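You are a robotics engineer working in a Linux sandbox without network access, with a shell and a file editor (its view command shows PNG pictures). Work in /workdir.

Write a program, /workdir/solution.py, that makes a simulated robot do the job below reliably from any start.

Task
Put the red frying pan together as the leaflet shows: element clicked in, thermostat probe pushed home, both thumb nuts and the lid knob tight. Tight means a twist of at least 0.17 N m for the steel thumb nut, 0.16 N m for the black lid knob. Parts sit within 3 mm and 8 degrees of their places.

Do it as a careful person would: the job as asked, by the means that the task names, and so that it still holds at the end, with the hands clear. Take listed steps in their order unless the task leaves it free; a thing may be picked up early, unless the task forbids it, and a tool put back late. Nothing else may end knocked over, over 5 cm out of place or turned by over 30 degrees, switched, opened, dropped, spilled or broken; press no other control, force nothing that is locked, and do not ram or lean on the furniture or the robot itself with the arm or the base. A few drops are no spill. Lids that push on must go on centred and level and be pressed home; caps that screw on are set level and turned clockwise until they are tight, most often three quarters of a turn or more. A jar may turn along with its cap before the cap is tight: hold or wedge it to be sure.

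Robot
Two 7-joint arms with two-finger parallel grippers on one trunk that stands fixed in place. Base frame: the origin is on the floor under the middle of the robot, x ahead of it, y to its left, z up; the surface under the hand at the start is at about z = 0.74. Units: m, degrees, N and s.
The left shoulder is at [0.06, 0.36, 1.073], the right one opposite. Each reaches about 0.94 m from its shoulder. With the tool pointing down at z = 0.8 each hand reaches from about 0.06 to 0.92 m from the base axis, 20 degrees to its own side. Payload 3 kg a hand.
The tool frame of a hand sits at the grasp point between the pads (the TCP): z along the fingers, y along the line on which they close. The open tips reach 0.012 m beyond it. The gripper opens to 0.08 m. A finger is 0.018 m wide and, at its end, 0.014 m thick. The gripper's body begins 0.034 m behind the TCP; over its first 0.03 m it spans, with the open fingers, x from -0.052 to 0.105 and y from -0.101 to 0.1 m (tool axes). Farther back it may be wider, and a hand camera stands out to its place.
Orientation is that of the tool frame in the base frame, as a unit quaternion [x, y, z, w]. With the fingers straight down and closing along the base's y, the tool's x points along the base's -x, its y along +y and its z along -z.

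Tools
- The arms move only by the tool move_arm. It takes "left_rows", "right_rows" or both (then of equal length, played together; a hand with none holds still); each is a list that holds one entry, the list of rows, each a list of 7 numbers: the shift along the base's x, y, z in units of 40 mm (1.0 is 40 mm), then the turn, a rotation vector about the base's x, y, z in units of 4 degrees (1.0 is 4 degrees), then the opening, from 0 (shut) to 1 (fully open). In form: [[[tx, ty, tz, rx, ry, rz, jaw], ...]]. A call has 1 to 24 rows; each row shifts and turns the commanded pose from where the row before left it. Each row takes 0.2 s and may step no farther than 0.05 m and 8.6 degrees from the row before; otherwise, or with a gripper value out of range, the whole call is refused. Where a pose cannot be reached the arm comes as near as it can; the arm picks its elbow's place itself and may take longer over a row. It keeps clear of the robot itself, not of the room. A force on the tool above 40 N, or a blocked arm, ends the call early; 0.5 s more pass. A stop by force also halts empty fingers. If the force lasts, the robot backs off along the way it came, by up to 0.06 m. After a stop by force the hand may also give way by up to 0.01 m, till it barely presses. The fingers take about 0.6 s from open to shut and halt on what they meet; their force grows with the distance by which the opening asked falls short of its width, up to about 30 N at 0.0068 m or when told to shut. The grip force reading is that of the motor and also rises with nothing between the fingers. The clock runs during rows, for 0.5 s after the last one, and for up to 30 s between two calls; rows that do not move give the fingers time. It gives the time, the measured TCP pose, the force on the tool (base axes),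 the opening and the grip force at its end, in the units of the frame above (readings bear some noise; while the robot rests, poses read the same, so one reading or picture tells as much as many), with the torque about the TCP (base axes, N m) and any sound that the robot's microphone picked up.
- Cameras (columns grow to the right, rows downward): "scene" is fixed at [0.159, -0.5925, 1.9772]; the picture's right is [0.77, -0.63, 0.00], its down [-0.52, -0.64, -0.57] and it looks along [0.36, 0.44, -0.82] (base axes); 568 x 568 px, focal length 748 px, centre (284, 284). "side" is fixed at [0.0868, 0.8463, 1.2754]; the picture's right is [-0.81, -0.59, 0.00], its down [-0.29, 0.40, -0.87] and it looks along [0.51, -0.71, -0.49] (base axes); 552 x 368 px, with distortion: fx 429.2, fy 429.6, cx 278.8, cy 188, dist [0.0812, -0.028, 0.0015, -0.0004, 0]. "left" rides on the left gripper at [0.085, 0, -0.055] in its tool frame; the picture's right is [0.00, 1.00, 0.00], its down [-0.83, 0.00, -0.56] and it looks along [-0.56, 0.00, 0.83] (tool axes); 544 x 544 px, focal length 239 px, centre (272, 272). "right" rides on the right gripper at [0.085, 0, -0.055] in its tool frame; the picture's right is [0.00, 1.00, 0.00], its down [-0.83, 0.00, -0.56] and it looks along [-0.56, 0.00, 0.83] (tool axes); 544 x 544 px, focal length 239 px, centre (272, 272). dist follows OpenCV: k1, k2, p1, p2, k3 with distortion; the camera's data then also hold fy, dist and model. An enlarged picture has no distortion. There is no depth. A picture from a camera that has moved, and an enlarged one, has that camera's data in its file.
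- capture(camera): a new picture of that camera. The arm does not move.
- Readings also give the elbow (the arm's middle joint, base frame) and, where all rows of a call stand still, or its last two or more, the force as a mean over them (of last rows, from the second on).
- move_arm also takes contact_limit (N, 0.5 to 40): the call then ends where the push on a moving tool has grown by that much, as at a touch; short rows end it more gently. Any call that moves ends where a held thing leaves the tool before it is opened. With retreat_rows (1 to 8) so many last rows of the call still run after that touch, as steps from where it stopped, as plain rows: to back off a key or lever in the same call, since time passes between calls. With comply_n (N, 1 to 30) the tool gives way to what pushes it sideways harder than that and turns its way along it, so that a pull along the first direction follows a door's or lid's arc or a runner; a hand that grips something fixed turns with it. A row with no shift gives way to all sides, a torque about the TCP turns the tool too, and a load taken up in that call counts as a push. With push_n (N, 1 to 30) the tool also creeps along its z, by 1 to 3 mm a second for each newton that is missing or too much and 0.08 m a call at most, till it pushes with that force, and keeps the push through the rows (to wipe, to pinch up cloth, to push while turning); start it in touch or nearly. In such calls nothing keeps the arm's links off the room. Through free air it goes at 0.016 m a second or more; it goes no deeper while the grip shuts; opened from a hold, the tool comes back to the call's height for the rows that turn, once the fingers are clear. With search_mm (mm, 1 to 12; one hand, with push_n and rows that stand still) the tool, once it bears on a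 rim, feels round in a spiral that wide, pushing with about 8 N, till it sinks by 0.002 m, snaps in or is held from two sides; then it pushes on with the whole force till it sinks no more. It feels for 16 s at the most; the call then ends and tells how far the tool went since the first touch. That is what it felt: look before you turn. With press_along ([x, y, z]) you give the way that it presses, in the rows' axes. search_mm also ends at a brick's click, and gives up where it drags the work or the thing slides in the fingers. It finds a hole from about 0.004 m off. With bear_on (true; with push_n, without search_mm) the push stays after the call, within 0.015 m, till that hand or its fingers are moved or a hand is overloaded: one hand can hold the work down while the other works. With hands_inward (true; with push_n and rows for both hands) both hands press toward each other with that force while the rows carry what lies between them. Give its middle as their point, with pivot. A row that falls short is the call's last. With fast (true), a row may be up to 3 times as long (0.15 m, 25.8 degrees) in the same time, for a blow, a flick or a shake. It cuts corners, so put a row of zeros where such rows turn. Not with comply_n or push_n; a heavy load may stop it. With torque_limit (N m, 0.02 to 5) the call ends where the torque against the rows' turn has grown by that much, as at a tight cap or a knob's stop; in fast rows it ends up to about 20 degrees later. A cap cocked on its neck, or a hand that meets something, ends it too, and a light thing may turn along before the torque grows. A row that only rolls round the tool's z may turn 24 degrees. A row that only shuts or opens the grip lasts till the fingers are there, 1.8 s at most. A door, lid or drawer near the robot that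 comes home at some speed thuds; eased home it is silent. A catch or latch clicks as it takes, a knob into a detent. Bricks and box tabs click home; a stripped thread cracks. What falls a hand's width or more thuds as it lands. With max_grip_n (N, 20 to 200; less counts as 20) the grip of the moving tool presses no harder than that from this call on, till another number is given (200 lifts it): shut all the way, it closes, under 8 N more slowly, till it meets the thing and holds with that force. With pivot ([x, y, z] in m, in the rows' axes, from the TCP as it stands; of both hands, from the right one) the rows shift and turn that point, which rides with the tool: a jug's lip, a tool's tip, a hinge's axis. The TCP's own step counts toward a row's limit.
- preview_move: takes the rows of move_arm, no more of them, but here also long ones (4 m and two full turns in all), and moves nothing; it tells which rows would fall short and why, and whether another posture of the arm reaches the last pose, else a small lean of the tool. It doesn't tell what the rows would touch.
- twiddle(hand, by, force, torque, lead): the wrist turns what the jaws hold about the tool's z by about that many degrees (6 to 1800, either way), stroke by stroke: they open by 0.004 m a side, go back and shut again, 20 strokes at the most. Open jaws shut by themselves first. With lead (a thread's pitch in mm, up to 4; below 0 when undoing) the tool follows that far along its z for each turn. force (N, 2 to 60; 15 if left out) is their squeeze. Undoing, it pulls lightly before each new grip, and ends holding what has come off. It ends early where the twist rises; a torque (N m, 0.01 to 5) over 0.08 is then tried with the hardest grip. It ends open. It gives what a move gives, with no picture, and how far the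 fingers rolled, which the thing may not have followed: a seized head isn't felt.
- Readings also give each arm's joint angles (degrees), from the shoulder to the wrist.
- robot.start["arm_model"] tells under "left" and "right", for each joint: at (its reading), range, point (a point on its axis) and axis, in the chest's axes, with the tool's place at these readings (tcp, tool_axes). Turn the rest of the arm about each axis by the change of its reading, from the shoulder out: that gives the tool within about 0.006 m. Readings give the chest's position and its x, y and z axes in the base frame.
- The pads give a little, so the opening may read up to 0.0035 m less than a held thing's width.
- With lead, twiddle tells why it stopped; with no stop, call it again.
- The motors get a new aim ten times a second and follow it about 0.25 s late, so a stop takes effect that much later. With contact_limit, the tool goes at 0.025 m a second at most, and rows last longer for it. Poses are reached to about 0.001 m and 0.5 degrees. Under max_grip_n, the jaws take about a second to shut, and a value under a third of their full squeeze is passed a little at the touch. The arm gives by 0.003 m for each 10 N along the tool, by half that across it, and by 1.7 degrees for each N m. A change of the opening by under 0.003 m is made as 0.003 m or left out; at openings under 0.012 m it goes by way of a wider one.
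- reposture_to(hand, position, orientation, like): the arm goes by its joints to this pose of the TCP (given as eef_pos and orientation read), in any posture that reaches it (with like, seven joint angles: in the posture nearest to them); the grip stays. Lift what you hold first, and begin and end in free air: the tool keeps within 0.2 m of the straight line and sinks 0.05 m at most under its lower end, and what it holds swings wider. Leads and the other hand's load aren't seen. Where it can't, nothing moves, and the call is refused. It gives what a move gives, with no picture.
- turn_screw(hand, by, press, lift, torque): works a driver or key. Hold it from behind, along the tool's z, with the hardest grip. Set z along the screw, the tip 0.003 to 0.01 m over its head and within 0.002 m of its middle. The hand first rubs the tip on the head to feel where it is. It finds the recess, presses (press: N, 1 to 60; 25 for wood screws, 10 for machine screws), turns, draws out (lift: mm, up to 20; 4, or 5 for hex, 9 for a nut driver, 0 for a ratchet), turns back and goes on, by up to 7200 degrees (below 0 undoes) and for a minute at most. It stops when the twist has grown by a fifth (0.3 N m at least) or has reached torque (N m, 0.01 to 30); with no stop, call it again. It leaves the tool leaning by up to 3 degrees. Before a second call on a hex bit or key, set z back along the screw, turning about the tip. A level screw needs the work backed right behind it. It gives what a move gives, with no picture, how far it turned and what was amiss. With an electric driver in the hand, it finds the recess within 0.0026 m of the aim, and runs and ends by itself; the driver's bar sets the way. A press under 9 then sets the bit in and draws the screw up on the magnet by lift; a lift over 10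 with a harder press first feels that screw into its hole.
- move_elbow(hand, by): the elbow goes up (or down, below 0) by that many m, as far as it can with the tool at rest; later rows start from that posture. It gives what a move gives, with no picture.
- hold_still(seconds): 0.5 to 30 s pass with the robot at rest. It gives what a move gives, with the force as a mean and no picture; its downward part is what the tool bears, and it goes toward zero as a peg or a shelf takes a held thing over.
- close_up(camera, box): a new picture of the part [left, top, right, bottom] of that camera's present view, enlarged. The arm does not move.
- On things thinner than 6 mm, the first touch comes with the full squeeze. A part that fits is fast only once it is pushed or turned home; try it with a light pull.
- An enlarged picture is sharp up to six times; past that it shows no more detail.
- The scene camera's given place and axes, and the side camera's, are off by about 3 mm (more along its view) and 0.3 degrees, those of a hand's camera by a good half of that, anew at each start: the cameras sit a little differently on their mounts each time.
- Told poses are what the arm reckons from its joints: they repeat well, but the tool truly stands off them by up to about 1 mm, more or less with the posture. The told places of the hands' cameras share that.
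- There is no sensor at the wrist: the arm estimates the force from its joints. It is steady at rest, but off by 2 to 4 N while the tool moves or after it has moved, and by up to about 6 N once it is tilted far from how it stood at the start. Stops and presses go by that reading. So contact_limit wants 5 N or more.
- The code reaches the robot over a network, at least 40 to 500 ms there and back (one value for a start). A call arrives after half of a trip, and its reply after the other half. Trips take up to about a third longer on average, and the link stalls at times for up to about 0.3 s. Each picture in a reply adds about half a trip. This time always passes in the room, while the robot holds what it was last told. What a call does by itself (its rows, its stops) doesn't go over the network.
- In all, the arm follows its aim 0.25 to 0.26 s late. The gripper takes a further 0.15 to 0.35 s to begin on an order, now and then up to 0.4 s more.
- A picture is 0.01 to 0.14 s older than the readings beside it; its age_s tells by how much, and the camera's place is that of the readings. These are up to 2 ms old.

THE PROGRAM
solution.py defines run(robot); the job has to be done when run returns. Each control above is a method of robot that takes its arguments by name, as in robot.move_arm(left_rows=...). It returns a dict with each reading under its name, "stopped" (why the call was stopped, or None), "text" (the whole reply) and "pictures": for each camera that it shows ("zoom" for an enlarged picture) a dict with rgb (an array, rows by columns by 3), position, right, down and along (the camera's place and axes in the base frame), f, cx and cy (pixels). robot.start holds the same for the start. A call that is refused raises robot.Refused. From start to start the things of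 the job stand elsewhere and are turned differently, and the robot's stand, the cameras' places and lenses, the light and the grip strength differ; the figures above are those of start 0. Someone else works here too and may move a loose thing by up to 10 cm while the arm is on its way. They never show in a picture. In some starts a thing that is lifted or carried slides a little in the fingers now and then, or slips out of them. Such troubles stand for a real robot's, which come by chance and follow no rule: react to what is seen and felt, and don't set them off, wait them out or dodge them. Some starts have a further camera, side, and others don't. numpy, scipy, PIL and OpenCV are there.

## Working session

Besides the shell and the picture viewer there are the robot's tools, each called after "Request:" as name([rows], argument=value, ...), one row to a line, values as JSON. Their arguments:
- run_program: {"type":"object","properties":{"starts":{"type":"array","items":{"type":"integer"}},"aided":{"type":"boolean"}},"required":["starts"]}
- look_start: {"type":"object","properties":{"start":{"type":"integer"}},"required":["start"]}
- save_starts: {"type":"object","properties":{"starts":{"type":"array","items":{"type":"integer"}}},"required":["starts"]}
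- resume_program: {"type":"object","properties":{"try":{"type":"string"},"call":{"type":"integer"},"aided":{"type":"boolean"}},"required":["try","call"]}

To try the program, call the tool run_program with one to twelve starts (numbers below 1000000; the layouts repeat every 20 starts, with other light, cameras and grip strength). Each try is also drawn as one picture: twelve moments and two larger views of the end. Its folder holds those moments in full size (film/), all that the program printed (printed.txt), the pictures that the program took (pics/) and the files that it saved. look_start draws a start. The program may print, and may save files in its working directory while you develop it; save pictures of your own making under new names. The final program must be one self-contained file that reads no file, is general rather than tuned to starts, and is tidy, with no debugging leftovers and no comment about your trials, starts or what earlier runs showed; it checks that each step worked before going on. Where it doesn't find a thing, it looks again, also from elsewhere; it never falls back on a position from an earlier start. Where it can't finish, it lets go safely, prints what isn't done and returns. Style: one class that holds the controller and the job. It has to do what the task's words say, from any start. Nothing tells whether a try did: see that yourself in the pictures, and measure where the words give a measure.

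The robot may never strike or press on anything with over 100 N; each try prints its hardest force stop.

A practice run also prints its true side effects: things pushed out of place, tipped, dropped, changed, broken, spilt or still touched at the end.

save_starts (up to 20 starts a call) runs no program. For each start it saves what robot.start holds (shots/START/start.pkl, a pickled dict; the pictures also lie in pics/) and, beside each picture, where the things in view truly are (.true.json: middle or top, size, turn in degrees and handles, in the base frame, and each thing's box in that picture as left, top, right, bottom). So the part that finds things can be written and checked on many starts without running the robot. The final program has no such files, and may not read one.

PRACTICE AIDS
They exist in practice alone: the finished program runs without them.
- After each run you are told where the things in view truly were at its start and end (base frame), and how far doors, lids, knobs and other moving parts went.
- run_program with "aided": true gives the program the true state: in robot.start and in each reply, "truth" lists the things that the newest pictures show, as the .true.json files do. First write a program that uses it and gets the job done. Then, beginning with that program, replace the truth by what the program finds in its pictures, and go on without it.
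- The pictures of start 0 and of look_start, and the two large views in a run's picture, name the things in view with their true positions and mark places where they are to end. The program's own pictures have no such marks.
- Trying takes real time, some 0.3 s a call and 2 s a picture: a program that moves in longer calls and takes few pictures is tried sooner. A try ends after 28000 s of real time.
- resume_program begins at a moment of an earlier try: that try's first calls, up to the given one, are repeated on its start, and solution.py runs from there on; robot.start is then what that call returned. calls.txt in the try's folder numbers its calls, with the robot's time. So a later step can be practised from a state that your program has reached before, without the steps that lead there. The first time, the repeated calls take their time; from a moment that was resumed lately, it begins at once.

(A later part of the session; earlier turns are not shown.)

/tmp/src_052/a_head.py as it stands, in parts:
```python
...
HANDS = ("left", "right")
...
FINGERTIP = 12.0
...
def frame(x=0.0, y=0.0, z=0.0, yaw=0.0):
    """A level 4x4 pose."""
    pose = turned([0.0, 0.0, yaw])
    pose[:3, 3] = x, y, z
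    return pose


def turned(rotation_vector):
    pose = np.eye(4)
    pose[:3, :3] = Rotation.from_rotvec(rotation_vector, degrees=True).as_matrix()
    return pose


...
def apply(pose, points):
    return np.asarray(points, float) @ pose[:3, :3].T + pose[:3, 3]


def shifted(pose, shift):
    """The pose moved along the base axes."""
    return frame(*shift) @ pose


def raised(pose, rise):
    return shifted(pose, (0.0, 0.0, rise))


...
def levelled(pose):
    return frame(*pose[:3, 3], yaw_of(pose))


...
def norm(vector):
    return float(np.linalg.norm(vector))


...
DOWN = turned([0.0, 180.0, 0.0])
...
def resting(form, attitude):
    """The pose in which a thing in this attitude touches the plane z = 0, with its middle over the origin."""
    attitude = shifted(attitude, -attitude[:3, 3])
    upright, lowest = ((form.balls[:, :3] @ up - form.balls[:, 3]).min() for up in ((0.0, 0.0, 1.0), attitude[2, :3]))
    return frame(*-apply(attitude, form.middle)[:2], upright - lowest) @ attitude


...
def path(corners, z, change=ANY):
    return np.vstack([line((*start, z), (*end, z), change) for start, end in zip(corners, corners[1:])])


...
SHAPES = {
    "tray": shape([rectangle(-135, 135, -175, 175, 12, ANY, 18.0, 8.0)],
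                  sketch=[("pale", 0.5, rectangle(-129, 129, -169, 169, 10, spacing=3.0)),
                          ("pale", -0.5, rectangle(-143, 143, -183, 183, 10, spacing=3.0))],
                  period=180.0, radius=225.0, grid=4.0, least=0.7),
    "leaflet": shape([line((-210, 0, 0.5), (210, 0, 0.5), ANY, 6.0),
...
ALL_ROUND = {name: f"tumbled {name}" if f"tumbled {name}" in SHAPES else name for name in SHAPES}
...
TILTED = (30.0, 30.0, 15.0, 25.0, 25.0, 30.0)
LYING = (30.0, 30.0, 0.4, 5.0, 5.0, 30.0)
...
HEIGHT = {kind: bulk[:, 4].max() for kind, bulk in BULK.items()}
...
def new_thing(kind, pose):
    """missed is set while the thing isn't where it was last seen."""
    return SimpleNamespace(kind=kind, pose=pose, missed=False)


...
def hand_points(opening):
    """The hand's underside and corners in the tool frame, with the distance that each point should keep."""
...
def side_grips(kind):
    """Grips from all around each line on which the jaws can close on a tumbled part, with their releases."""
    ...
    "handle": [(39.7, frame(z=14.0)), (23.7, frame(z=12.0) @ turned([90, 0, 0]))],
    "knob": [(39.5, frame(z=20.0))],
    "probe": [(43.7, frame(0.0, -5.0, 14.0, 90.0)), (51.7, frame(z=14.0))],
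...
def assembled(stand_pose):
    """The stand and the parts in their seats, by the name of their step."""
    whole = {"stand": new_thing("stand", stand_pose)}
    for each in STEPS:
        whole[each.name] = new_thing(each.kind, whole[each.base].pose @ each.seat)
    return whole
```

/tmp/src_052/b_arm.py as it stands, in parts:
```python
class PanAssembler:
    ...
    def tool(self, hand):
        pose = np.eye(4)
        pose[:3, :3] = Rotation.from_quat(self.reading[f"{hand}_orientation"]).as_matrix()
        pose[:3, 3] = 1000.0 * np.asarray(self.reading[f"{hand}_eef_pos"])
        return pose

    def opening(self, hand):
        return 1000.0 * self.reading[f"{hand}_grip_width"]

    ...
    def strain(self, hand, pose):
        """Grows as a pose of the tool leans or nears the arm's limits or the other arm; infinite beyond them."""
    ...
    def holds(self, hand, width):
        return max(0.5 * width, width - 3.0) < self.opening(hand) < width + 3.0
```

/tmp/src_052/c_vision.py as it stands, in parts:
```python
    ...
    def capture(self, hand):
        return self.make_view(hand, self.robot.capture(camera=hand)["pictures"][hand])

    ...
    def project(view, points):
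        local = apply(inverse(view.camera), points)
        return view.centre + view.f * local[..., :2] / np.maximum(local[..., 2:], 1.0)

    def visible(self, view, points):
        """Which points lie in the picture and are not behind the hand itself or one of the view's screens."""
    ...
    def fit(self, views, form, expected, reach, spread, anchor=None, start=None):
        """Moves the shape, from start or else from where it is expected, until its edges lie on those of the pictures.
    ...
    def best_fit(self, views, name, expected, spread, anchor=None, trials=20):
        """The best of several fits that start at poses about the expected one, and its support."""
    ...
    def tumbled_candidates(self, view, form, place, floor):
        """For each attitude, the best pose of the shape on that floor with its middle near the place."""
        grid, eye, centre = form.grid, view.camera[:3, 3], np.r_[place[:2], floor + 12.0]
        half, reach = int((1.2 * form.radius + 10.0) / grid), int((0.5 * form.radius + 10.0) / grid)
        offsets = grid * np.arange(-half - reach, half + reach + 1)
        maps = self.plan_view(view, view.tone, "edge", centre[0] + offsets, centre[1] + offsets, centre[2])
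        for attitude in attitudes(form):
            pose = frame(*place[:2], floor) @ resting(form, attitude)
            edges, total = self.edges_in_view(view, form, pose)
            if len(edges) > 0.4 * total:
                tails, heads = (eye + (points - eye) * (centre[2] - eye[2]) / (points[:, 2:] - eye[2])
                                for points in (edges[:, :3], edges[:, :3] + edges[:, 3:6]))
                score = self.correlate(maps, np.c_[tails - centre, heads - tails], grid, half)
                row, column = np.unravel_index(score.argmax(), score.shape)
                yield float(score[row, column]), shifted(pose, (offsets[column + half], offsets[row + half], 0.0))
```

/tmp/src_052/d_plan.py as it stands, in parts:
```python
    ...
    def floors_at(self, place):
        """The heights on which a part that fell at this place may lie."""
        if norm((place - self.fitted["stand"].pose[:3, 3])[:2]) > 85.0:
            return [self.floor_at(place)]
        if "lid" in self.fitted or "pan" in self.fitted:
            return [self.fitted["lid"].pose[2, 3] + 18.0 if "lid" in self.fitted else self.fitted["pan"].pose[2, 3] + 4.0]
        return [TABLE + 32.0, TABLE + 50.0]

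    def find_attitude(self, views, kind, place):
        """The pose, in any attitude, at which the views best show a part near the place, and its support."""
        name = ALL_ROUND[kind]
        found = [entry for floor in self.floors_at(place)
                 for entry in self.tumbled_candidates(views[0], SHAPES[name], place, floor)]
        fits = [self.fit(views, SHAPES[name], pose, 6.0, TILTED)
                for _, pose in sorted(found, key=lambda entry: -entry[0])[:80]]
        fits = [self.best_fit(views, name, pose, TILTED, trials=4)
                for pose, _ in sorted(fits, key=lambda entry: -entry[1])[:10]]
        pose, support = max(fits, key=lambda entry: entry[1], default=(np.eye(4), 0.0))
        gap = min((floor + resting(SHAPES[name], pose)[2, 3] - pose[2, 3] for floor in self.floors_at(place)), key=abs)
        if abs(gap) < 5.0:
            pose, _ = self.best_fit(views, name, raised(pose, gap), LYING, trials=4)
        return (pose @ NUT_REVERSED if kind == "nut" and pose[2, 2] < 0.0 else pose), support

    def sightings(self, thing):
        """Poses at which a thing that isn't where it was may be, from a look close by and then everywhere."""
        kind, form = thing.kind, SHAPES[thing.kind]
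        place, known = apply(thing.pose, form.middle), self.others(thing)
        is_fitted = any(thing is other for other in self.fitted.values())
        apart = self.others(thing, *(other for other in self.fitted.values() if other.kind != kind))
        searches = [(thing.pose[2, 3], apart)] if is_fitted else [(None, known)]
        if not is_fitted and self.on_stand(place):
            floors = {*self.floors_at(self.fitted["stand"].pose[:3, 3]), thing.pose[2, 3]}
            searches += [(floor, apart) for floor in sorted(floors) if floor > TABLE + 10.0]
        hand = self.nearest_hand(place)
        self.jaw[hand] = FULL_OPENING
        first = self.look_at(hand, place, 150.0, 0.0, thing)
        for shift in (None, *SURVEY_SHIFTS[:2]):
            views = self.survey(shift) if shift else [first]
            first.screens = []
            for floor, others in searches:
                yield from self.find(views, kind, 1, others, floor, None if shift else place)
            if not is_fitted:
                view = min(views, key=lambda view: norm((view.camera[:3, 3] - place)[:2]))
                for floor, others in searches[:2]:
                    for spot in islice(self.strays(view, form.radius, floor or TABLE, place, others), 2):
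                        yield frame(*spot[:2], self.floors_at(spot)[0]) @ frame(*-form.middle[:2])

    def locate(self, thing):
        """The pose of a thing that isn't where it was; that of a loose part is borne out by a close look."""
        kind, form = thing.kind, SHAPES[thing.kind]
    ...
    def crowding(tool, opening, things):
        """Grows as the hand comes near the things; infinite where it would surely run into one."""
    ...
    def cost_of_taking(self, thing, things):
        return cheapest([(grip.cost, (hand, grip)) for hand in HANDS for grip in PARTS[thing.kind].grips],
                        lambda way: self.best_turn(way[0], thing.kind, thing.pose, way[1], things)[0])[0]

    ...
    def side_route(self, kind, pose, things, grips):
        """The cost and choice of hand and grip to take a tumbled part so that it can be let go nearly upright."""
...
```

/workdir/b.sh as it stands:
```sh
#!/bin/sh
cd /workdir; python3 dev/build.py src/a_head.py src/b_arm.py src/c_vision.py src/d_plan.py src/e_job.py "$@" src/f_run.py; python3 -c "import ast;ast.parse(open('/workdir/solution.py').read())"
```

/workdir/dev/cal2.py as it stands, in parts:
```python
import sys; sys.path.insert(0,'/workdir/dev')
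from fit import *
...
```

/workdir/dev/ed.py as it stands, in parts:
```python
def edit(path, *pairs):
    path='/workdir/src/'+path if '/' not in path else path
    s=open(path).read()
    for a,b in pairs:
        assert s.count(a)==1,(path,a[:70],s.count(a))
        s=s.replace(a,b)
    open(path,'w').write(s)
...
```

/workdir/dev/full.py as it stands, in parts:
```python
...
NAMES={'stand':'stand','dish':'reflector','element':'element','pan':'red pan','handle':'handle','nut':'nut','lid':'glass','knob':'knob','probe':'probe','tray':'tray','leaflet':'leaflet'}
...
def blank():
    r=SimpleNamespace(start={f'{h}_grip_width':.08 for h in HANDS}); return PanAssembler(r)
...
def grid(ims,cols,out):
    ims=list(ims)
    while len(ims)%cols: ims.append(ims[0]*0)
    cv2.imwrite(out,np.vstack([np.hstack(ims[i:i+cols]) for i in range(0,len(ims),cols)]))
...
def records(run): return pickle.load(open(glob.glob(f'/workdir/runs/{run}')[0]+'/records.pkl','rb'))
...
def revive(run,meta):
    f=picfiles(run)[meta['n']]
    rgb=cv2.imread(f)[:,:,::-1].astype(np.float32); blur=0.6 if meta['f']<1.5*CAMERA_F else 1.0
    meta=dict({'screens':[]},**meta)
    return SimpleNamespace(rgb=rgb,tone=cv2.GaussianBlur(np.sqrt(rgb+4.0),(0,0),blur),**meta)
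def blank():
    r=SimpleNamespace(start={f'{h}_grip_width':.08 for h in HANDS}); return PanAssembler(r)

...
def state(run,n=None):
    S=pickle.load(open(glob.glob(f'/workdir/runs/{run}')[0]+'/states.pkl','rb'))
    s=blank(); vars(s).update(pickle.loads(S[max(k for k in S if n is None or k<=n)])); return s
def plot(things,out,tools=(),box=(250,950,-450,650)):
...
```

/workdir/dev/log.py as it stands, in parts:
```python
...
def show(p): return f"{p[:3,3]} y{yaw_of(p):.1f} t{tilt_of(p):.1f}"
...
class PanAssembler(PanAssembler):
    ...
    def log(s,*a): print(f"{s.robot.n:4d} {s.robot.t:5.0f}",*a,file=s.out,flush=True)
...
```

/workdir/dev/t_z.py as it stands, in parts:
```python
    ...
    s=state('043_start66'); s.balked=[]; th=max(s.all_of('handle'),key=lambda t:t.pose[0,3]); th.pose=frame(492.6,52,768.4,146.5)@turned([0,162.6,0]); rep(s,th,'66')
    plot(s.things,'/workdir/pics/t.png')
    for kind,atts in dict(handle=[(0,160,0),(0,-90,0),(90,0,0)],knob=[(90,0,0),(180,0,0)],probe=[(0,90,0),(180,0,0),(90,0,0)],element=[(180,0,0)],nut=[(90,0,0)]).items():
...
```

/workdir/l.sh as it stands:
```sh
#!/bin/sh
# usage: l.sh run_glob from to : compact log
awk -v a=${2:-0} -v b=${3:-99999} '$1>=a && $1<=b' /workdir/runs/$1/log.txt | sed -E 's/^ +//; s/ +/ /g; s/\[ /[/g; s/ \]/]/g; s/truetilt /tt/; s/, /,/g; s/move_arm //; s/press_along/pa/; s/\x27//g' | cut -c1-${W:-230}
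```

```bash
cd /workdir; ls runs/052_start115; sed -n 44,50p runs/052_start115/calls.txt | cut -c1-400; cat dev/full.py | head -80; ls runs/052_start115/pics | head -20
```

```text
calls.txt
film
film.png
log.txt
pics
printed.txt
records.pkl
solution.py
states.pkl
44 130.0 s close_up
45 133.3 s move_arm
46 136.5 s move_arm
47 139.1 s move_arm
48 140.7 s move_arm
49 142.3 s move_arm
50 144.2 s move_arm
import sys,pickle,time,glob,json,numpy as np,cv2
exec(compile(''.join(open('/workdir/src/'+p).read() for p in('a_head.py','b_arm.py','c_vision.py','d_plan.py','e_job.py')),'src','exec'))
np.set_printoptions(precision=1,suppress=True,linewidth=170)
NAMES={'stand':'stand','dish':'reflector','element':'element','pan':'red pan','handle':'handle','nut':'nut','lid':'glass','knob':'knob','probe':'probe','tray':'tray','leaflet':'leaflet'}
OFF={'stand':(0,37.5),'handle':(-19,0),'probe':(0,-11.5),'leaflet':(0,-96.5)}
def true_pose(kind,t):
    z=t['foot_top_z'][0]*1000+(2 if kind=='handle' else 0)
    return frame(t['centre'][0]*1000,t['centre'][1]*1000,z,t['yaw'])@frame(*OFF.get(kind,(0,0)))
def load_sv(s): return pickle.load(open(glob.glob(f'/workdir/runs/00[78]_start{s}/sv.pkl')[0],'rb'))
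def show(p): return f"{p[:3,3]} yaw {yaw_of(p):.1f} tilt {tilt_of(p):.1f}"
def blank():
    r=SimpleNamespace(start={f'{h}_grip_width':.08 for h in HANDS}); return PanAssembler(r)
def true_things(s):
    return [new_thing(k,true_pose(k,t)) for t in load_sv(s)[1] for k in NAMES if NAMES[k] in t['name']]
def grid(ims,cols,out):
    ims=list(ims)
    while len(ims)%cols: ims.append(ims[0]*0)
    cv2.imwrite(out,np.vstack([np.hstack(ims[i:i+cols]) for i in range(0,len(ims),cols)]))
def load_pic(path):
    d=json.load(open(path+'.json')); d['rgb']=cv2.imread(path+'.png')[:,:,::-1].copy(); return d
def draw(v,view,form,pose,k=1.0,gain=0.7):
    im=cv2.resize((255*(view.rgb[:,:,::-1]/255)**gain).astype(np.uint8),None,fx=k,fy=k,interpolation=cv2.INTER_CUBIC)
    e,_=v.edges_in_view(view,form,pose)
    if len(e):
        n,w,s,px=v.match_edges(view,e,0.6)
        for (u,x),ww,ss in zip((v.project(view,e[:,:3])+0.5)*k-0.5,w,s):
            cv2.circle(im,(int(u*8),int(x*8)),8,(0,255,0) if abs(ww)<max(.8*px,.4) and ss>.45 else (0,0,255),-1,cv2.LINE_AA,3)
    return im
def records(run): return pickle.load(open(glob.glob(f'/workdir/runs/{run}')[0]+'/records.pkl','rb'))
@lru_cache(None)
def picfiles(run):
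    d=glob.glob(f'/workdir/runs/{run}')[0]
    fs=sorted([p for p in glob.glob(d+'/pics/*.png') if not p.split('/')[-1].startswith('000_')],key=lambda p:int(p.split('/')[-1].split('_')[0]))
    ns=[int(l.split()[0]) for l in open(d+'/calls.txt') if l.split()[-1] in('capture','close_up')]
    return dict(zip(ns,fs))
def revive(run,meta):
    f=picfiles(run)[meta['n']]
    rgb=cv2.imread(f)[:,:,::-1].astype(np.float32); blur=0.6 if meta['f']<1.5*CAMERA_F else 1.0
    meta=dict({'screens':[]},**meta)
    return SimpleNamespace(rgb=rgb,tone=cv2.GaussianBlur(np.sqrt(rgb+4.0),(0,0),blur),**meta)
def blank():
    r=SimpleNamespace(start={f'{h}_grip_width':.08 for h in HANDS}); return PanAssembler(r)

def best_of(s,views,form,expected,spread,anchor,trials=30):
    best=(0,expected); anchor=frame(*apply(expected,form.middle)) if anchor is None else anchor
    for trial in range(trials):
        d=s.chance.normal(0.0,np.minimum(spread,(3.5,3.5,6.0,10.0,10.0,2.0)))*(trial>0)
        pose=anchor@frame(*d[:3])@turned(d[3:])@inverse(anchor)@expected
        for reach in (5.0,1.5): pose,sup=s.fit(views,form,expected,reach,spread,anchor,pose)
        if sup>best[0]: best=(sup,pose)
    print('best',round(best[0],2),show(best[1])); return best[1]
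def state(run,n=None):
    S=pickle.load(open(glob.glob(f'/workdir/runs/{run}')[0]+'/states.pkl','rb'))
    s=blank(); vars(s).update(pickle.loads(S[max(k for k in S if n is None or k<=n)])); return s
def plot(things,out,tools=(),box=(250,950,-450,650)):
    k=1.0; x0,x1,y0,y1=box
    X,Y=np.meshgrid(np.arange(x1,x0,-1.),np.arange(y1,y0,-1.),indexing='ij'); H=np.zeros(X.shape)
    for t in things:
        m=(abs(X-t.pose[0,3])<SPAN[t.kind]+3)&(abs(Y-t.pose[1,3])<SPAN[t.kind]+3)
        P=apply(inverse(levelled(t.pose)),np.c_[X[m],Y[m],np.zeros(m.sum())]); h=H[m]
        for z in np.arange(1,HEIGHT[t.kind],3.):
            P[:,2]=z; h=np.where(distance(t.kind,P)<0,np.maximum(h,z+t.pose[2,3]-TABLE),h)
        H[m]=h
    im=cv2.applyColorMap(np.clip(H*1.8+30*(H>0),0,255).astype(np.uint8),cv2.COLORMAP_TURBO)
    for tool,op in tools:
        for x,y,z in apply(tool,hand_points(op)[0]): cv2.circle(im,(int(y1-y),int(x1-x)),1,(255,255,255),-1)
    if out: cv2.imwrite(out,im)
    return im
000_left.json
000_left.png
000_right.json
000_right.png
000_scene.json
000_scene.png
000_side.json
000_side.png
001_zoom.json
001_zoom.png
002_zoom.json
002_zoom.png
005_zoom.json
005_zoom.png
006_zoom.json
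006_zoom.png
008_left.json
008_left.png
011_left.json
011_left.png
```

```bash
cd /workdir; cat >> dev/log.py <<'E'
    def close_on(s,hand,width):
        r=super().close_on(hand,width)
        if not r: s.log('  close_on',width,'got',round(s.opening(hand),1),s.reading['stopped'],show(s.tool(hand)))
        return r
E
cat > dev/e6.py <<'E'

class PanAssembler(PanAssembler):
    def work(s):
        for h in HANDS: print(h, s.opening(h), show(s.tool(h)), s.reading[h+'_finger_force'])
        for h in HANDS: s.robot.capture(camera=h)
E
./b.sh dev/log.py dev/e6.py
```

```text
(no output)
```

Request:
resume_program(try="052_start115", call=47)

```text
start 115: the program ran to its end; ended at 140 s after 2 calls; force stops 0; side effects: frypan knob is still touched; picture: runs/053_start115/film.png
truly, at the start (base frame, m): frying pan stand middle [0.435, 0.235, 0.783], turned -126.0 degrees; reflector dish middle [0.356, 0.604, 0.752], turned -92.0 degrees; red pan middle [0.529, 0.542, 0.772], turned -92.0 degrees; side handle middle [0.421, -0.024, 0.755], turned -90.0 degrees; side handle middle [0.343, -0.024, 0.755], turned -90.0 degrees; round glass lid middle [0.54, -0.148, 0.77], turned -90.0 degrees; grey thermostat probe middle [0.403, -0.119, 0.761], turned -163.0 degrees; heating element middle [0.36, 0.47, 0.755], turned -92.0 degrees; steel thumb nut middle [0.611, -0.004, 0.751], turned -159.0 degrees; steel thumb nut middle [0.505, 0.001, 0.751], turned -44.0 degrees; black lid knob middle [0.31, -0.206, 0.759], turned -65.0 degrees; cream enamel tray middle [0.465, -0.11, 0.746], turned -90.0 degrees; white enamel tray middle [0.453, 0.545, 0.746], turned -92.0 degrees; frying pan leaflet middle [0.802, 0.231, 0.873], turned -90.0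 degrees
truly, at the end (base frame, m): frying pan stand middle [0.435, 0.235, 0.783], turned -126.0 degrees; reflector dish middle [0.356, 0.604, 0.752], turned -92.0 degrees; red pan middle [0.529, 0.542, 0.772], turned -92.0 degrees; side handle middle [0.421, -0.024, 0.755], turned -90.0 degrees; side handle middle [0.343, -0.024, 0.755], turned -90.0 degrees; round glass lid middle [0.54, -0.148, 0.77], turned -90.0 degrees; grey thermostat probe middle [0.403, -0.119, 0.761], turned -163.0 degrees; heating element middle [0.36, 0.47, 0.755], turned -92.0 degrees; steel thumb nut middle [0.611, -0.004, 0.751], turned -159.0 degrees; steel thumb nut middle [0.505, 0.001, 0.751], turned -44.0 degrees; black lid knob middle [0.464, -0.076, 0.764], turned 141.0 degrees; cream enamel tray middle [0.465, -0.11, 0.746], turned -90.0 degrees
left 36.1 [455.1 -87.6 777.4] y-127.1 t152.3 34.6
right 80.0 [ 330.1 -680.3 1119. ] y-0.0 t180.0 0.0
```

```bash
cd /workdir; cat > /tmp/v1.py <<'E'
import sys; sys.path.insert(0,'/workdir/dev')
from full import *
ims=[]
for run,n in [('052_start114',39),('052_start114',151),('052_start120',41),('052_start119',220),('052_start112',460),('052_start121',241)]:
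    R=[r for r in records(run) if r['n']<=n and r['what'] in('measure','attitude')][-1]
    for m in R['views'][:1]:
        v=revive(run,m); im=(255*(v.rgb[:,:,::-1]/255)**.7).astype(np.uint8); im=cv2.resize(im,(400,400)); cv2.putText(im,f'{run[-3:]}@{n}',(5,20),0,.6,(0,255,0),2); ims.append(im)
    s=state(run,n); t=s.subject; p=t.pose[:3,3]; print(run,n,t.kind,show(t.pose),'stand',show(s.fitted['stand'].pose),'d',norm((p-s.fitted['stand'].pose[:3,3])[:2]))
    ims.append(plot(s.things,None,box=(p[0]-200,p[0]+200,p[1]-200,p[1]+200))[:400,:400])
grid(ims,4,'/workdir/pics/t.png')
E
python3 /tmp/v1.py
```

```text
052_start114 39 element [427.1 353.7 742.4] yaw 95.4 tilt 3.6 stand [512.5 225.3 740. ] yaw -87.0 tilt 0.0 d 154.21493236918795
052_start114 151 nut [457.4 138.1 740. ] yaw 128.5 tilt 0.4 stand [512.5 225.3 740. ] yaw -87.0 tilt 0.0 d 103.14245445161828
052_start120 41 nut [706.  -22.2 740.9] yaw 0.0 tilt 0.2 stand [693.1  76.3 740. ] yaw 161.9 tilt 0.0 d 99.35977170327396
052_start119 220 element [554.7 133.3 771.1] yaw 146.4 tilt 55.8 stand [595.9 -12.2 740. ] yaw -157.3 tilt 0.0 d 151.22010833706952
052_start112 460 element [323.5  96.1 771.5] yaw 32.1 tilt 163.4 stand [530.2  -6.5 740. ] yaw -84.3 tilt 0.0 d 230.7498622740792
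052_start121 241 probe [537.2 -12.5 775.7] yaw -82.8 tilt 178.8 stand [529.9 131.9 740. ] yaw -105.4 tilt 0.0 d 144.56436428222526
```

View /workdir/pics/t.png

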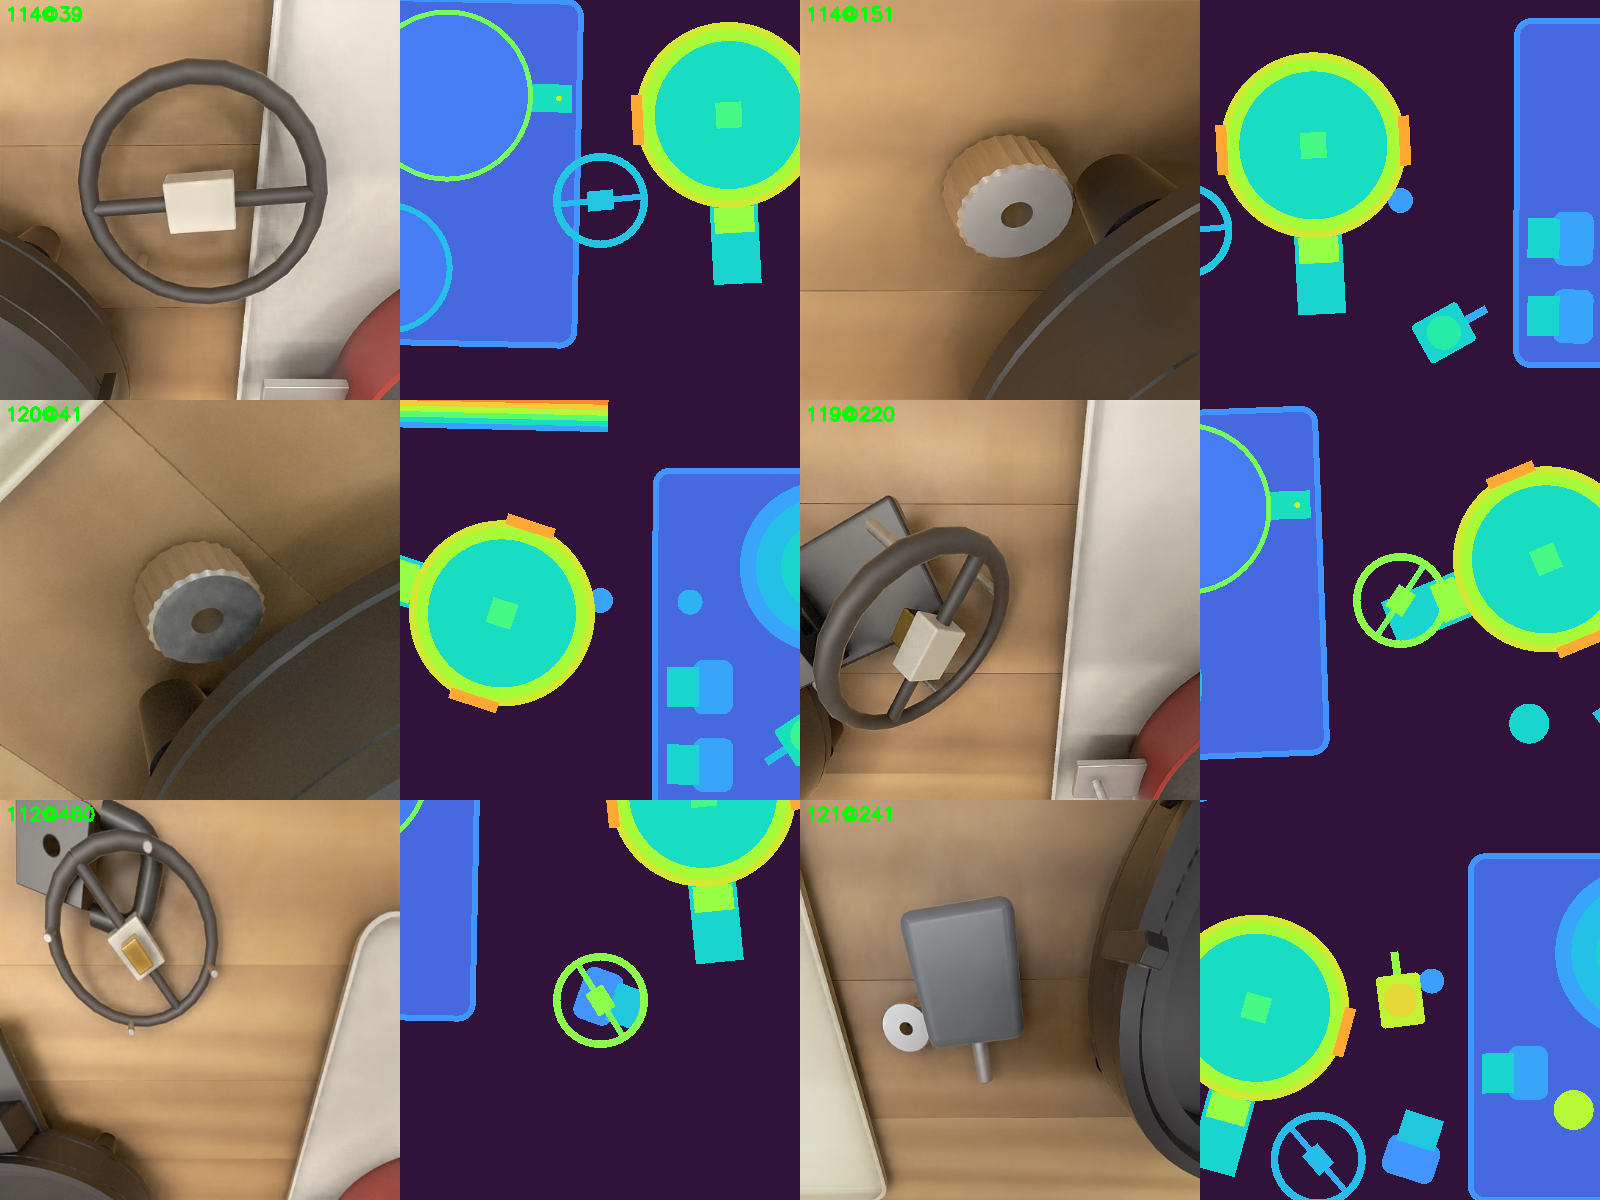

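```bash
cd /workdir; cat > /tmp/v2.py <<'E'
import sys; sys.path.insert(0,'/workdir/dev')
from full import *
ims=[]
for run,n,kind in [('052_start112',103,'knob'),('052_start114',173,'knob'),('052_start116',64,'knob'),('052_start113',69,'handle')]:
    R=[r for r in records(run) if r['n']>n and r['what']=='find']
    s=blank()
    print(run,[l for l in open(f'runs/{run}/log.txt') if 'FLING '+kind in l][0].strip())
    best=[]
    for r in R[:2]:
        for m in r['views']:
            v=revive(run,m)
            for t in m['truth']:
                if NAMES[kind] in t['name'] and t['tilt']>20:
                    p=1000*np.array(t['centre']); u=s.project(v,p); print('  ',m['n'],p,t['tilt'],u, s.visible(v,p))
                    im=(255*(v.rgb[:,:,::-1]/255)**.7).astype(np.uint8).copy(); cv2.circle(im,tuple(int(x) for x in u),40,(0,255,0),1); best.append((norm(u-272),cv2.resize(im,(500,500))))
    best.sort(key=lambda e:e[0]); ims+=[b[1] for b in best[:1]]
grid(ims,2,'/workdir/pics/t.png')
E
python3 /tmp/v2.py;  W=190 ./l.sh 052_start116 33 42;  W=190 ./l.sh 052_start113 69 100
```

```text
052_start112 103   276 FLING knob [ 438.7 -232.9  846.1] y-106.9 t38.8
   110 [ 410. -244.  768.] 44 [254.7 223. ] True
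   120 [ 410. -244.  768.] 44 [237.6 116.2] True
   122 [ 410. -244.  768.] 44 [ 212.1 -267.3] False
   124 [ 410. -244.  768.] 44 [25.7 87.4] True
   128 [ 410. -244.  768.] 44 [-192.1  113.4] False
   130 [ 410. -244.  768.] 44 [-519.5 -254.8] False
   132 [ 410. -244.  768.] 44 [-134.1 -173.7] False
052_start114 173   444 FLING knob [423.7  23.9 839.1] y-100.7 t46.9
   178 [410. 122. 719.] 104 [406.2 237.6] True
   188 [413. 124. 719.] 104 [122.6 121.2] True
   190 [413. 124. 719.] 103 [  29.7 -190.3] False
   192 [413. 124. 719.] 102 [ 304.9 -120.5] False
   195 [414. 124. 718.] 102 [488.  116.7] True
   197 [414. 125. 718.] 102 [ 621.3 -183.4] False
   199 [415. 125. 718.] 102 [315.9  93.5] True
052_start116 64   188 FLING knob [479.7 -58.7 866.8] y-101.8 t55.8
   69 [522. -52. 719.] 101 [280.7 317.2] True
   69 [522. -52. 719.] 101 [280.7 317.2] True
052_start113 69   155 FLING handle [404.1 -19.6 857.5] y-85.2 t50.8
   74 [343.  13. 753.] 180 [371.7 157.4] True
   84 [343.  13. 753.] 180 [-6.9 49.4] False
   86 [343.  13. 753.] 180 [-255.2 -462.3] False
   88 [343.  13. 753.] 180 [ 170.9 -321.3] False
   91 [343.  13. 753.] 180 [449.2  49. ] True
   93 [343.  13. 753.] 180 [ 608.4 -464. ] False
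   95 [343.  13. 753.] 180 [228.5  14. ] True
33 97 FLING probe [419.7 -25.9 846.] y-172.9 t41.1
34 99 BACK_OFF
36 103 LOCATE probe [419.8 -25.9 740.] y-172.9 t0.0
38 108 find probe 1 []
38 108 find probe 1 []
38 108 find probe 1 []
42 115 M probe [40,42] sup 0.25 [434.6 18.5 730.7] y0.4 t2.0 d[6.9 6.4 -9.3] err [15.4 -5.9 -9.3] y176.4 tt0
42 115 attitude probe ([418.8 24.3 766.5] y-176.5 t177.9,err [-0.4 -0.2 26.5] y-0.5 tt0) 0.9 75
42 115 == recover probe real 366
42 115 TURN_UP probe [418.8 24.3 766.5] y-176.5 t177.9
42 115 turned up False [418.8 24.3 766.5] y-176.5 t177.9 err [-0.4 -0.2 26.5] y-0.5 tt0
42 115 set_aside probe [418.8 24.3 766.5] y-176.5 t177.9
42 115 aside False [418.8 24.3 766.5] y-176.5 t177.9
42 115 SETBACK no hand can take the probe to its place
42 115 BACK_OFF
69 155 FLING handle [404.1 -19.6 857.5] y-85.2 t50.8
70 158 > l {} [408.1 -36.8 874.] y-85.8 t129.2 F [1.5,-1.6,0.0] T [-0.01,-0.12,0.21] w 79.6 {heard: thud}
70 158 BACK_OFF
72 161 LOCATE handle [404.2 -19.6 740.] y-85.2 t0.0
74 166 find handle 1 []
78 171 M handle [76,78] sup 0.10 [340.5 -18.2 735.2] y0.2 t1.4 d[3.9 4.3 -4.8] err [11.2 -44.4 -6.8] y44.2 tt180
78 171 attitude handle ([331.6 19. 771.2] y-43.6 t41.9,err [2.3 -7.2 29.2] y0.4 tt180) 0.37 82
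82 206 M handle [80,82] sup 0.13 [474.4 -53.9 734.1] y0.3 t1.3 d[-4.2 2.6 -5.9] err [53.4 51.1 -9.9] y90.3 tt0
82 206 attitude handle ([508.1 -40.7 803.2] y-89.7 t62.5,err [87.1 64.3 59.2] y0.3 tt0) 0.35 73
95 261 find handle 1 []
99 272 M handle [97,99] sup 0.17 [372.3 -54.1 731.2] y-0.2 t2.8 d[3.7 -1.6 -8.8] err [-48.7 50.9 -12.8] y89.8 tt0
99 272 attitude handle ([379. -105.3 750.8] y88.4 t52.9,err [-42. -0.3 6.8] y178.4 tt0) 0.19 77
```

View /workdir/pics/t.png

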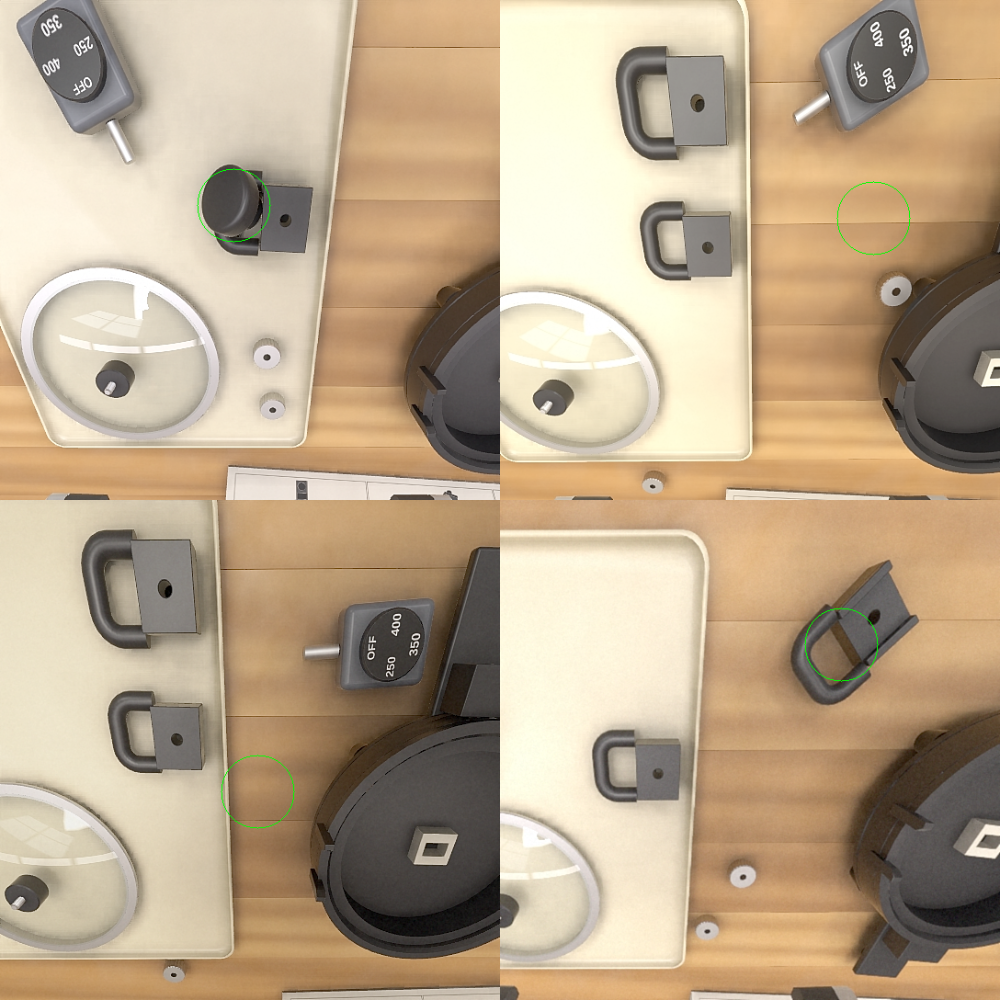

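```bash
cd /workdir; cat dev/ed.py; cat > /tmp/e.py <<'E'
import sys; sys.path.insert(0,'/workdir/dev')
from ed import *
edit('a_head.py',('"knob": [(39.5, frame(z=20.0))]','"knob": [(38.0, frame(z=20.0))]'))
edit('b_arm.py',('max(0.5 * width, width - 3.0)','max(0.5 * width, width - 4.0)'))
edit('c_vision.py',('int((0.5 * form.radius + 10.0) / grid)','int((0.8 * form.radius + 10.0) / grid)'))
edit('d_plan.py',('''        name = ALL_ROUND[kind]
        found = [entry for floor in self.floors_at(place)
                 for entry in self.tumbled_candidates(views[0], SHAPES[name], place, floor)]
        fits = [self.fit(views, SHAPES[name], pose, 6.0, TILTED)
                for _, pose in sorted(found, key=lambda entry: -entry[0])[:80]]
        fits = [self.best_fit(views, name, pose, TILTED, trials=4)
                for pose, _ in sorted(fits, key=lambda entry: -entry[1])[:10]]
        pose, support = max(fits, key=lambda entry: entry[1], default=(np.eye(4), 0.0))
        gap = min((floor + resting(SHAPES[name], pose)[2, 3] - pose[2, 3] for floor in self.floors_at(place)), key=abs)
        if abs(gap) < 5.0:
            pose, _ = self.best_fit(views, name, raised(pose, gap), LYING, trials=4)
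''','''        name, floors = ALL_ROUND[kind], self.floors_at(place)

        def sunk(pose):
            return min((floor + resting(SHAPES[name], pose)[2, 3] - pose[2, 3] for floor in floors), key=abs)

        def ranked(fits):
            return sorted(fits, key=lambda fit: 0.1 * max(0.0, sunk(fit[0]) - 3.0) - fit[1])

        found = [entry for floor in floors for entry in self.tumbled_candidates(views[0], SHAPES[name], place, floor)]
        fits = ranked(self.fit(views, SHAPES[name], pose, 6.0, TILTED)
                      for _, pose in sorted(found, key=lambda entry: -entry[0])[:80])
        fits = ranked(self.best_fit(views, name, pose, TILTED, trials=4) for pose, _ in fits[:10])
        pose, support = fits[0] if fits else (np.eye(4), 0.0)
        if abs(sunk(pose)) < 5.0:
            pose, _ = self.best_fit(views, name, raised(pose, sunk(pose)), LYING, trials=4)
'''),
('''                        yield frame(*spot[:2], self.floors_at(spot)[0]) @ frame(*-form.middle[:2])
''','''                        yield frame(*spot[:2], self.floors_at(spot)[0]) @ frame(*-form.middle[:2])
                if not shift:
                    yield levelled(thing.pose)
'''))
E
python3 /tmp/e.py; cat > /tmp/v3.py <<'E'
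import sys; sys.path.insert(0,'/workdir/dev')
from full import *
s=blank()
for run,n in [('052_start116',42),('052_start113',78),('052_start121',241),('052_start118',125),('052_start114',76)]:
    r=[r for r in records(run) if r['n']<=n and r['what']=='attitude'][-1]
    s=state(run,n); V=[revive(run,m) for m in r['views']]; t=time.time()
    p,sup=s.find_attitude(V,r['kind'],r['place']); print(run,r['kind'],show(p),round(sup,2),'was',show(r['result']),round(r['sup'],2),time.time()-t,flush=True)
E
python3 /tmp/v3.py
```

```text
def edit(path, *pairs):
    path='/workdir/src/'+path if '/' not in path else path
    s=open(path).read()
    for a,b in pairs:
        assert s.count(a)==1,(path,a[:70],s.count(a))
        s=s.replace(a,b)
    open(path,'w').write(s)
def between(path,a,b,new):
    path='/workdir/src/'+path if '/' not in path else path
    s=open(path).read(); assert s.count(a)==1,(a,s.count(a)); i=s.index(a); j=s.index(b,i+1)
    open(path,'w').write(s[:i]+new+s[j:])
052_start116 probe [418.6  23.8 739.9] yaw -176.5 tilt 0.3 0.85 was [418.8  24.3 766.5] yaw -176.5 tilt 177.9 0.9 33.42921042442322
052_start113 handle [329.5  26.4 764.4] yaw 136.6 tilt 178.7 0.91 was [331.6  19.  771.2] yaw -43.6 tilt 41.9 0.37 32.35875201225281
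052_start121 probe [537.2 -12.5 775.7] yaw -82.8 tilt 178.7 0.77 was [537.2 -12.5 775.7] yaw -82.8 tilt 178.8 0.76 36.87594199180603
052_start118 element [693.4 285.  785.3] yaw -164.3 tilt 146.0 0.89 was [693.4 285.  785.3] yaw -164.3 tilt 146.0 0.89 26.419775247573853
052_start114 probe [379.8  66.6 762.9] yaw -160.4 tilt 89.5 0.82 was [379.8  66.6 762.9] yaw -160.4 tilt 89.5 0.82 34.615933418273926
```

```bash
cd /workdir; cat > /tmp/v4.py <<'E'
import sys; sys.path.insert(0,'/workdir/dev')
from full import *
s=state('052_start114',151)
stand=s.fitted['stand']; whole=assembled(stand.pose)
fixed=[t for t in s.things if t.kind in('tray','leaflet')]
def press_cost(kind,pose,things):
    best=np.inf
    for hand,yaw,lean in product(HANDS,range(0,360,20),(0,20,35,45,55,-20,-35,-45)):
        z=HEIGHT[kind]+FINGERTIP*np.cos(np.radians(lean))+9*abs(np.sin(np.radians(lean)))
        tool=pose@frame(0,0,z,yaw)@turned([0,lean,0])@DOWN
        tip=apply(tool,hand_points(0)[0]); low=tip[tip[:,2]<tip[:,2].min()+.1].mean(0); tool=shifted(tool,(*(pose[:2,3]-low[:2]),0))
        c=s.strain(hand,tool)
        if c<best: best=min(best,c+s.crowding(tool,0,things))
    return best
for kind,upto,radii in [('nut',['stand','pan','first handle','second handle'],(100,108,116,125,140,170)),('handle',['stand','pan'],(125,140,160)),('element',['stand'],(142,155,170)),('knob',['stand','pan','first handle','second handle','lid'],(110,125,145))]:
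  things=fixed+[whole[k] for k in upto]; print(kind)
  for r in radii:
    row=''
    for a in (0,20,45,90,135,-45,-65):
        p=stand.pose@frame(yaw=a)@frame(r,0,0,70)
        if kind=='handle': p=p@frame(-17)
        t=new_thing(kind,p)
        c1=s.cost_of_taking(t,things); c2=s.side_route(kind,p,things,side_grips(kind))[0] if c1==np.inf else 0; c3=press_cost(kind,p,things) if c1==np.inf else 0
        row+=f' | {c1:4.1f} {c2:4.1f} {c3:4.1f}'
    print(r,row,flush=True)
E
time python3 /tmp/v4.py
```

```text
nut
100  |  inf  inf  inf |  inf  inf  inf |  inf  inf  inf |  inf  inf  inf |  inf  inf  inf |  inf  inf  inf |  inf  inf  inf
108  |  inf  inf  inf |  inf  inf  inf |  inf  inf  inf |  inf  inf  inf |  inf  inf  inf |  inf  inf  inf |  inf  inf 13.5
116  |  inf  inf  inf |  inf  inf  inf |  inf  inf  inf |  inf  inf  inf |  inf  inf  inf |  inf  inf 10.2 |  inf  inf  2.9
125  |  inf  inf  inf |  inf  inf  inf |  inf  inf  inf |  inf  inf  inf |  inf  inf  inf | 17.9  0.0  0.0 | 17.3  0.0  0.0
140  |  inf  inf  inf |  inf  inf  7.4 |  inf  inf  inf |  inf  inf  inf |  4.8  0.0  0.0 |  6.0  0.0  0.0 |  4.6  0.0  0.0
170  |  inf  inf  inf |  inf  inf  4.7 |  8.3  0.0  0.0 |  inf  inf  inf |  inf  inf  1.0 |  1.2  0.0  0.0 |  1.2  0.0  0.0
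handle
125  |  inf  inf  inf |  inf  inf  inf |  inf  inf  inf |  inf  inf  inf |  inf  inf  inf | 18.5  0.0  0.0 |  inf  inf 17.1
140  |  inf  inf  inf |  inf  inf  2.5 |  inf  inf  2.3 |  inf  inf  inf |  inf  inf  2.0 |  6.1  0.0  0.0 |  inf  inf  1.4
160  |  7.4  0.0  0.0 |  5.2  0.0  0.0 |  inf  inf  1.8 |  inf  inf  inf |  inf  inf  0.5 |  3.2  0.0  0.0 |  inf  inf  0.1
element
142  |  inf  inf  0.2 |  inf  inf  0.1 |  inf  inf  0.0 |  inf  inf  0.0 |  inf  inf  0.1 |  inf  inf  0.1 |  inf  inf  0.4
155  |  inf  inf  0.1 |  inf  inf  0.1 |  inf  inf  0.5 |  inf  inf  inf |  inf  inf  0.2 |  inf  inf  0.1 |  inf  inf  0.2
170  |  inf  inf  0.0 |  inf  inf  0.0 |  inf  inf  3.7 |  inf  inf  7.5 |  inf  inf  0.3 |  inf  inf  0.0 |  inf  inf  0.0
knob
110  |  inf  inf  inf |  inf  inf  inf |  inf  inf  inf |  inf  inf  inf |  inf  inf  inf |  inf 11.4 23.2 |  inf  8.5 10.1
125  |  inf  inf  inf |  inf  inf  inf |  inf  inf  inf |  inf  inf  inf |  inf  inf  inf | 17.6  0.0  0.0 |  inf  4.1  0.8
145  |  inf  inf  inf |  inf  inf  6.9 |  inf  inf  5.8 |  inf  inf  inf |  inf  3.3  1.1 |  3.9  0.0  0.0 |  4.7  0.0  0.0
real	3m4.088s
user	3m4.190s
sys	0m0.047s
```

```bash
cd /workdir; python3 - <<'E'
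import glob,re
seen=set()
for f in sorted(glob.glob('runs/*/log.txt')):
    if f.startswith('runs/052') or f.startswith('runs/051'): continue
    L=open(f).read().split('\n')
    for i,l in enumerate(L):
        if 'left the tool' in l or 'slipped out' in l:
            st=f.split('/')[1]; 
            prev=[x for x in L[:i] if ' fetch ' in x][-1:] ; 
            m=[x for x in L[:i] if '  M ' in x and prev and prev[0].split()[3] in x][-1:]
            key=(st.split('_')[1],prev and prev[0].split()[3])
            if key in seen: continue
            seen.add(key)
            print(st,key[1],re.sub(r'\s+',' ',l)[:75],'| from',m and re.search(r'sup \S+ (\[.*?\])',m[0]).group(1), 'calls',prev and int(l.split()[0])-int(prev[0].split()[0]))
E
```

```text
Traceback (most recent call last):
  File "<stdin>", line 14, in <module>
AttributeError: 'NoneType' object has no attribute 'group'
```

```bash
cd /workdir; python3 - <<'E'
import glob,re
seen=set()
for f in sorted(glob.glob('runs/*/log.txt')):
    if f.startswith('runs/052') or f.startswith('runs/051'): continue
    L=open(f).read().split('\n')
    for i,l in enumerate(L):
        if 'left the tool' in l or 'slipped out' in l:
            st=f.split('/')[1]; 
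            prev=[x for x in L[:i] if ' fetch ' in x][-1:] ; 
            if not prev: continue
            kind=prev[0].split()[3]
            m=[x for x in L[:i] if '  M '+kind in x][-1:]
            key=(st.split('_')[1],kind)
            if key in seen: continue
            seen.add(key); g=m and re.search(r'sup \S+ (\[.*?\])',m[0])
            print(st,kind,re.sub(r'\s+',' ',l)[:68],'| from',g and g.group(1), 'calls',int(l.split()[0])-int(prev[0].split()[0]))
E
ls runs | sed 's/_start.*//' | uniq -c | awk '$1>3' | tr '\n' ' '
```

```text
031_start47 element  68 148 > move_arm l {} [473.2 267.1 859.5] y-111.3 t0.4 F [2.8, 0.6 | from None calls 19
037_start50 handle  189 339 > move_arm l {} [ 520. -175.8 801.3] y-90.8 t0.3 F [-0.2, 0 | from [ 520.3 -175.7  743.7] calls 8
037_start51 dish  74 175 > move_arm r {} [323.4 405. 887.3] y135.0 t18.7 F [-1.8, -1. | from [367.8 452.1 776.1] calls 12
037_start55 nut  52 146 > move_arm r {} [559.6 -33.2 815.5] y62.8 t0.3 F [0.3, 0.7,  | from [505.7   1.9 780.7] calls 13
037_start68 nut  32 93 > move_arm r {} [531.4 14.5 790.4] y89.8 t0.1 F [1.2, -0.9, - | from [531.1  14.7 740.7] calls 9
037_start68 handle  273 499 > move_arm r {} [410.5 -76.7 802.2] y90.0 t0.5 F [1.8, 0.1, | from [410.6 -76.4 744.7] calls 8
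043_start52 pan  108 217 > move_arm l {} [620.4 404. 810.7] y-51.2 t174.2 F [1.3, 2. | from [555.7 351.8 743.8] calls 8
043_start52 nut  319 734 > move_arm l {} [ 527.5 -219.4 802.4] y-135.0 t154.2 F [0.1 | from [ 528.  -219.7  743.5] calls 10
043_start54 dish  82 216 > move_arm l {} [491.1 298.2 889.6] y-55.7 t167.6 F [-0.6, - | from [360.5 568.4 775.5] calls 10
043_start66 handle  136 297 > move_arm l {} [565. 72.4 885.5] y164.3 t179.6 F [0.9, -1. | from [565.6  72.6 774.6] calls 12
043_start75 dish  56 150 > move_arm l {} [519.4 238.5 871.5] y-65.6 t168.9 F [-1.3, 1 | from [358.5 604.5 775. ] calls 12
043_start75 handle  192 394 > move_arm l {} [342.2 -3.9 883.3] y-89.9 t179.8 F [1.2, 0. | from [342.4  -6.4 777. ] calls 10
045_start72 nut  33 99 > move_arm r {} [ 586.3 -212. 876.3] y124.6 t179.8 F [-1.0, - | from [ 584.2 -212.2  779.8] calls 11
050_start109 nut  188 372 > move_arm r {} [ 707.5 -130.6 876.9] y65.6 t179.7 F [1.4,  | from [ 739.8 -204.   774.9] calls 12
      4 005      10 007      10 008      10 029      12 037      12 043       6 044      12 045      12 050      10 052 
```

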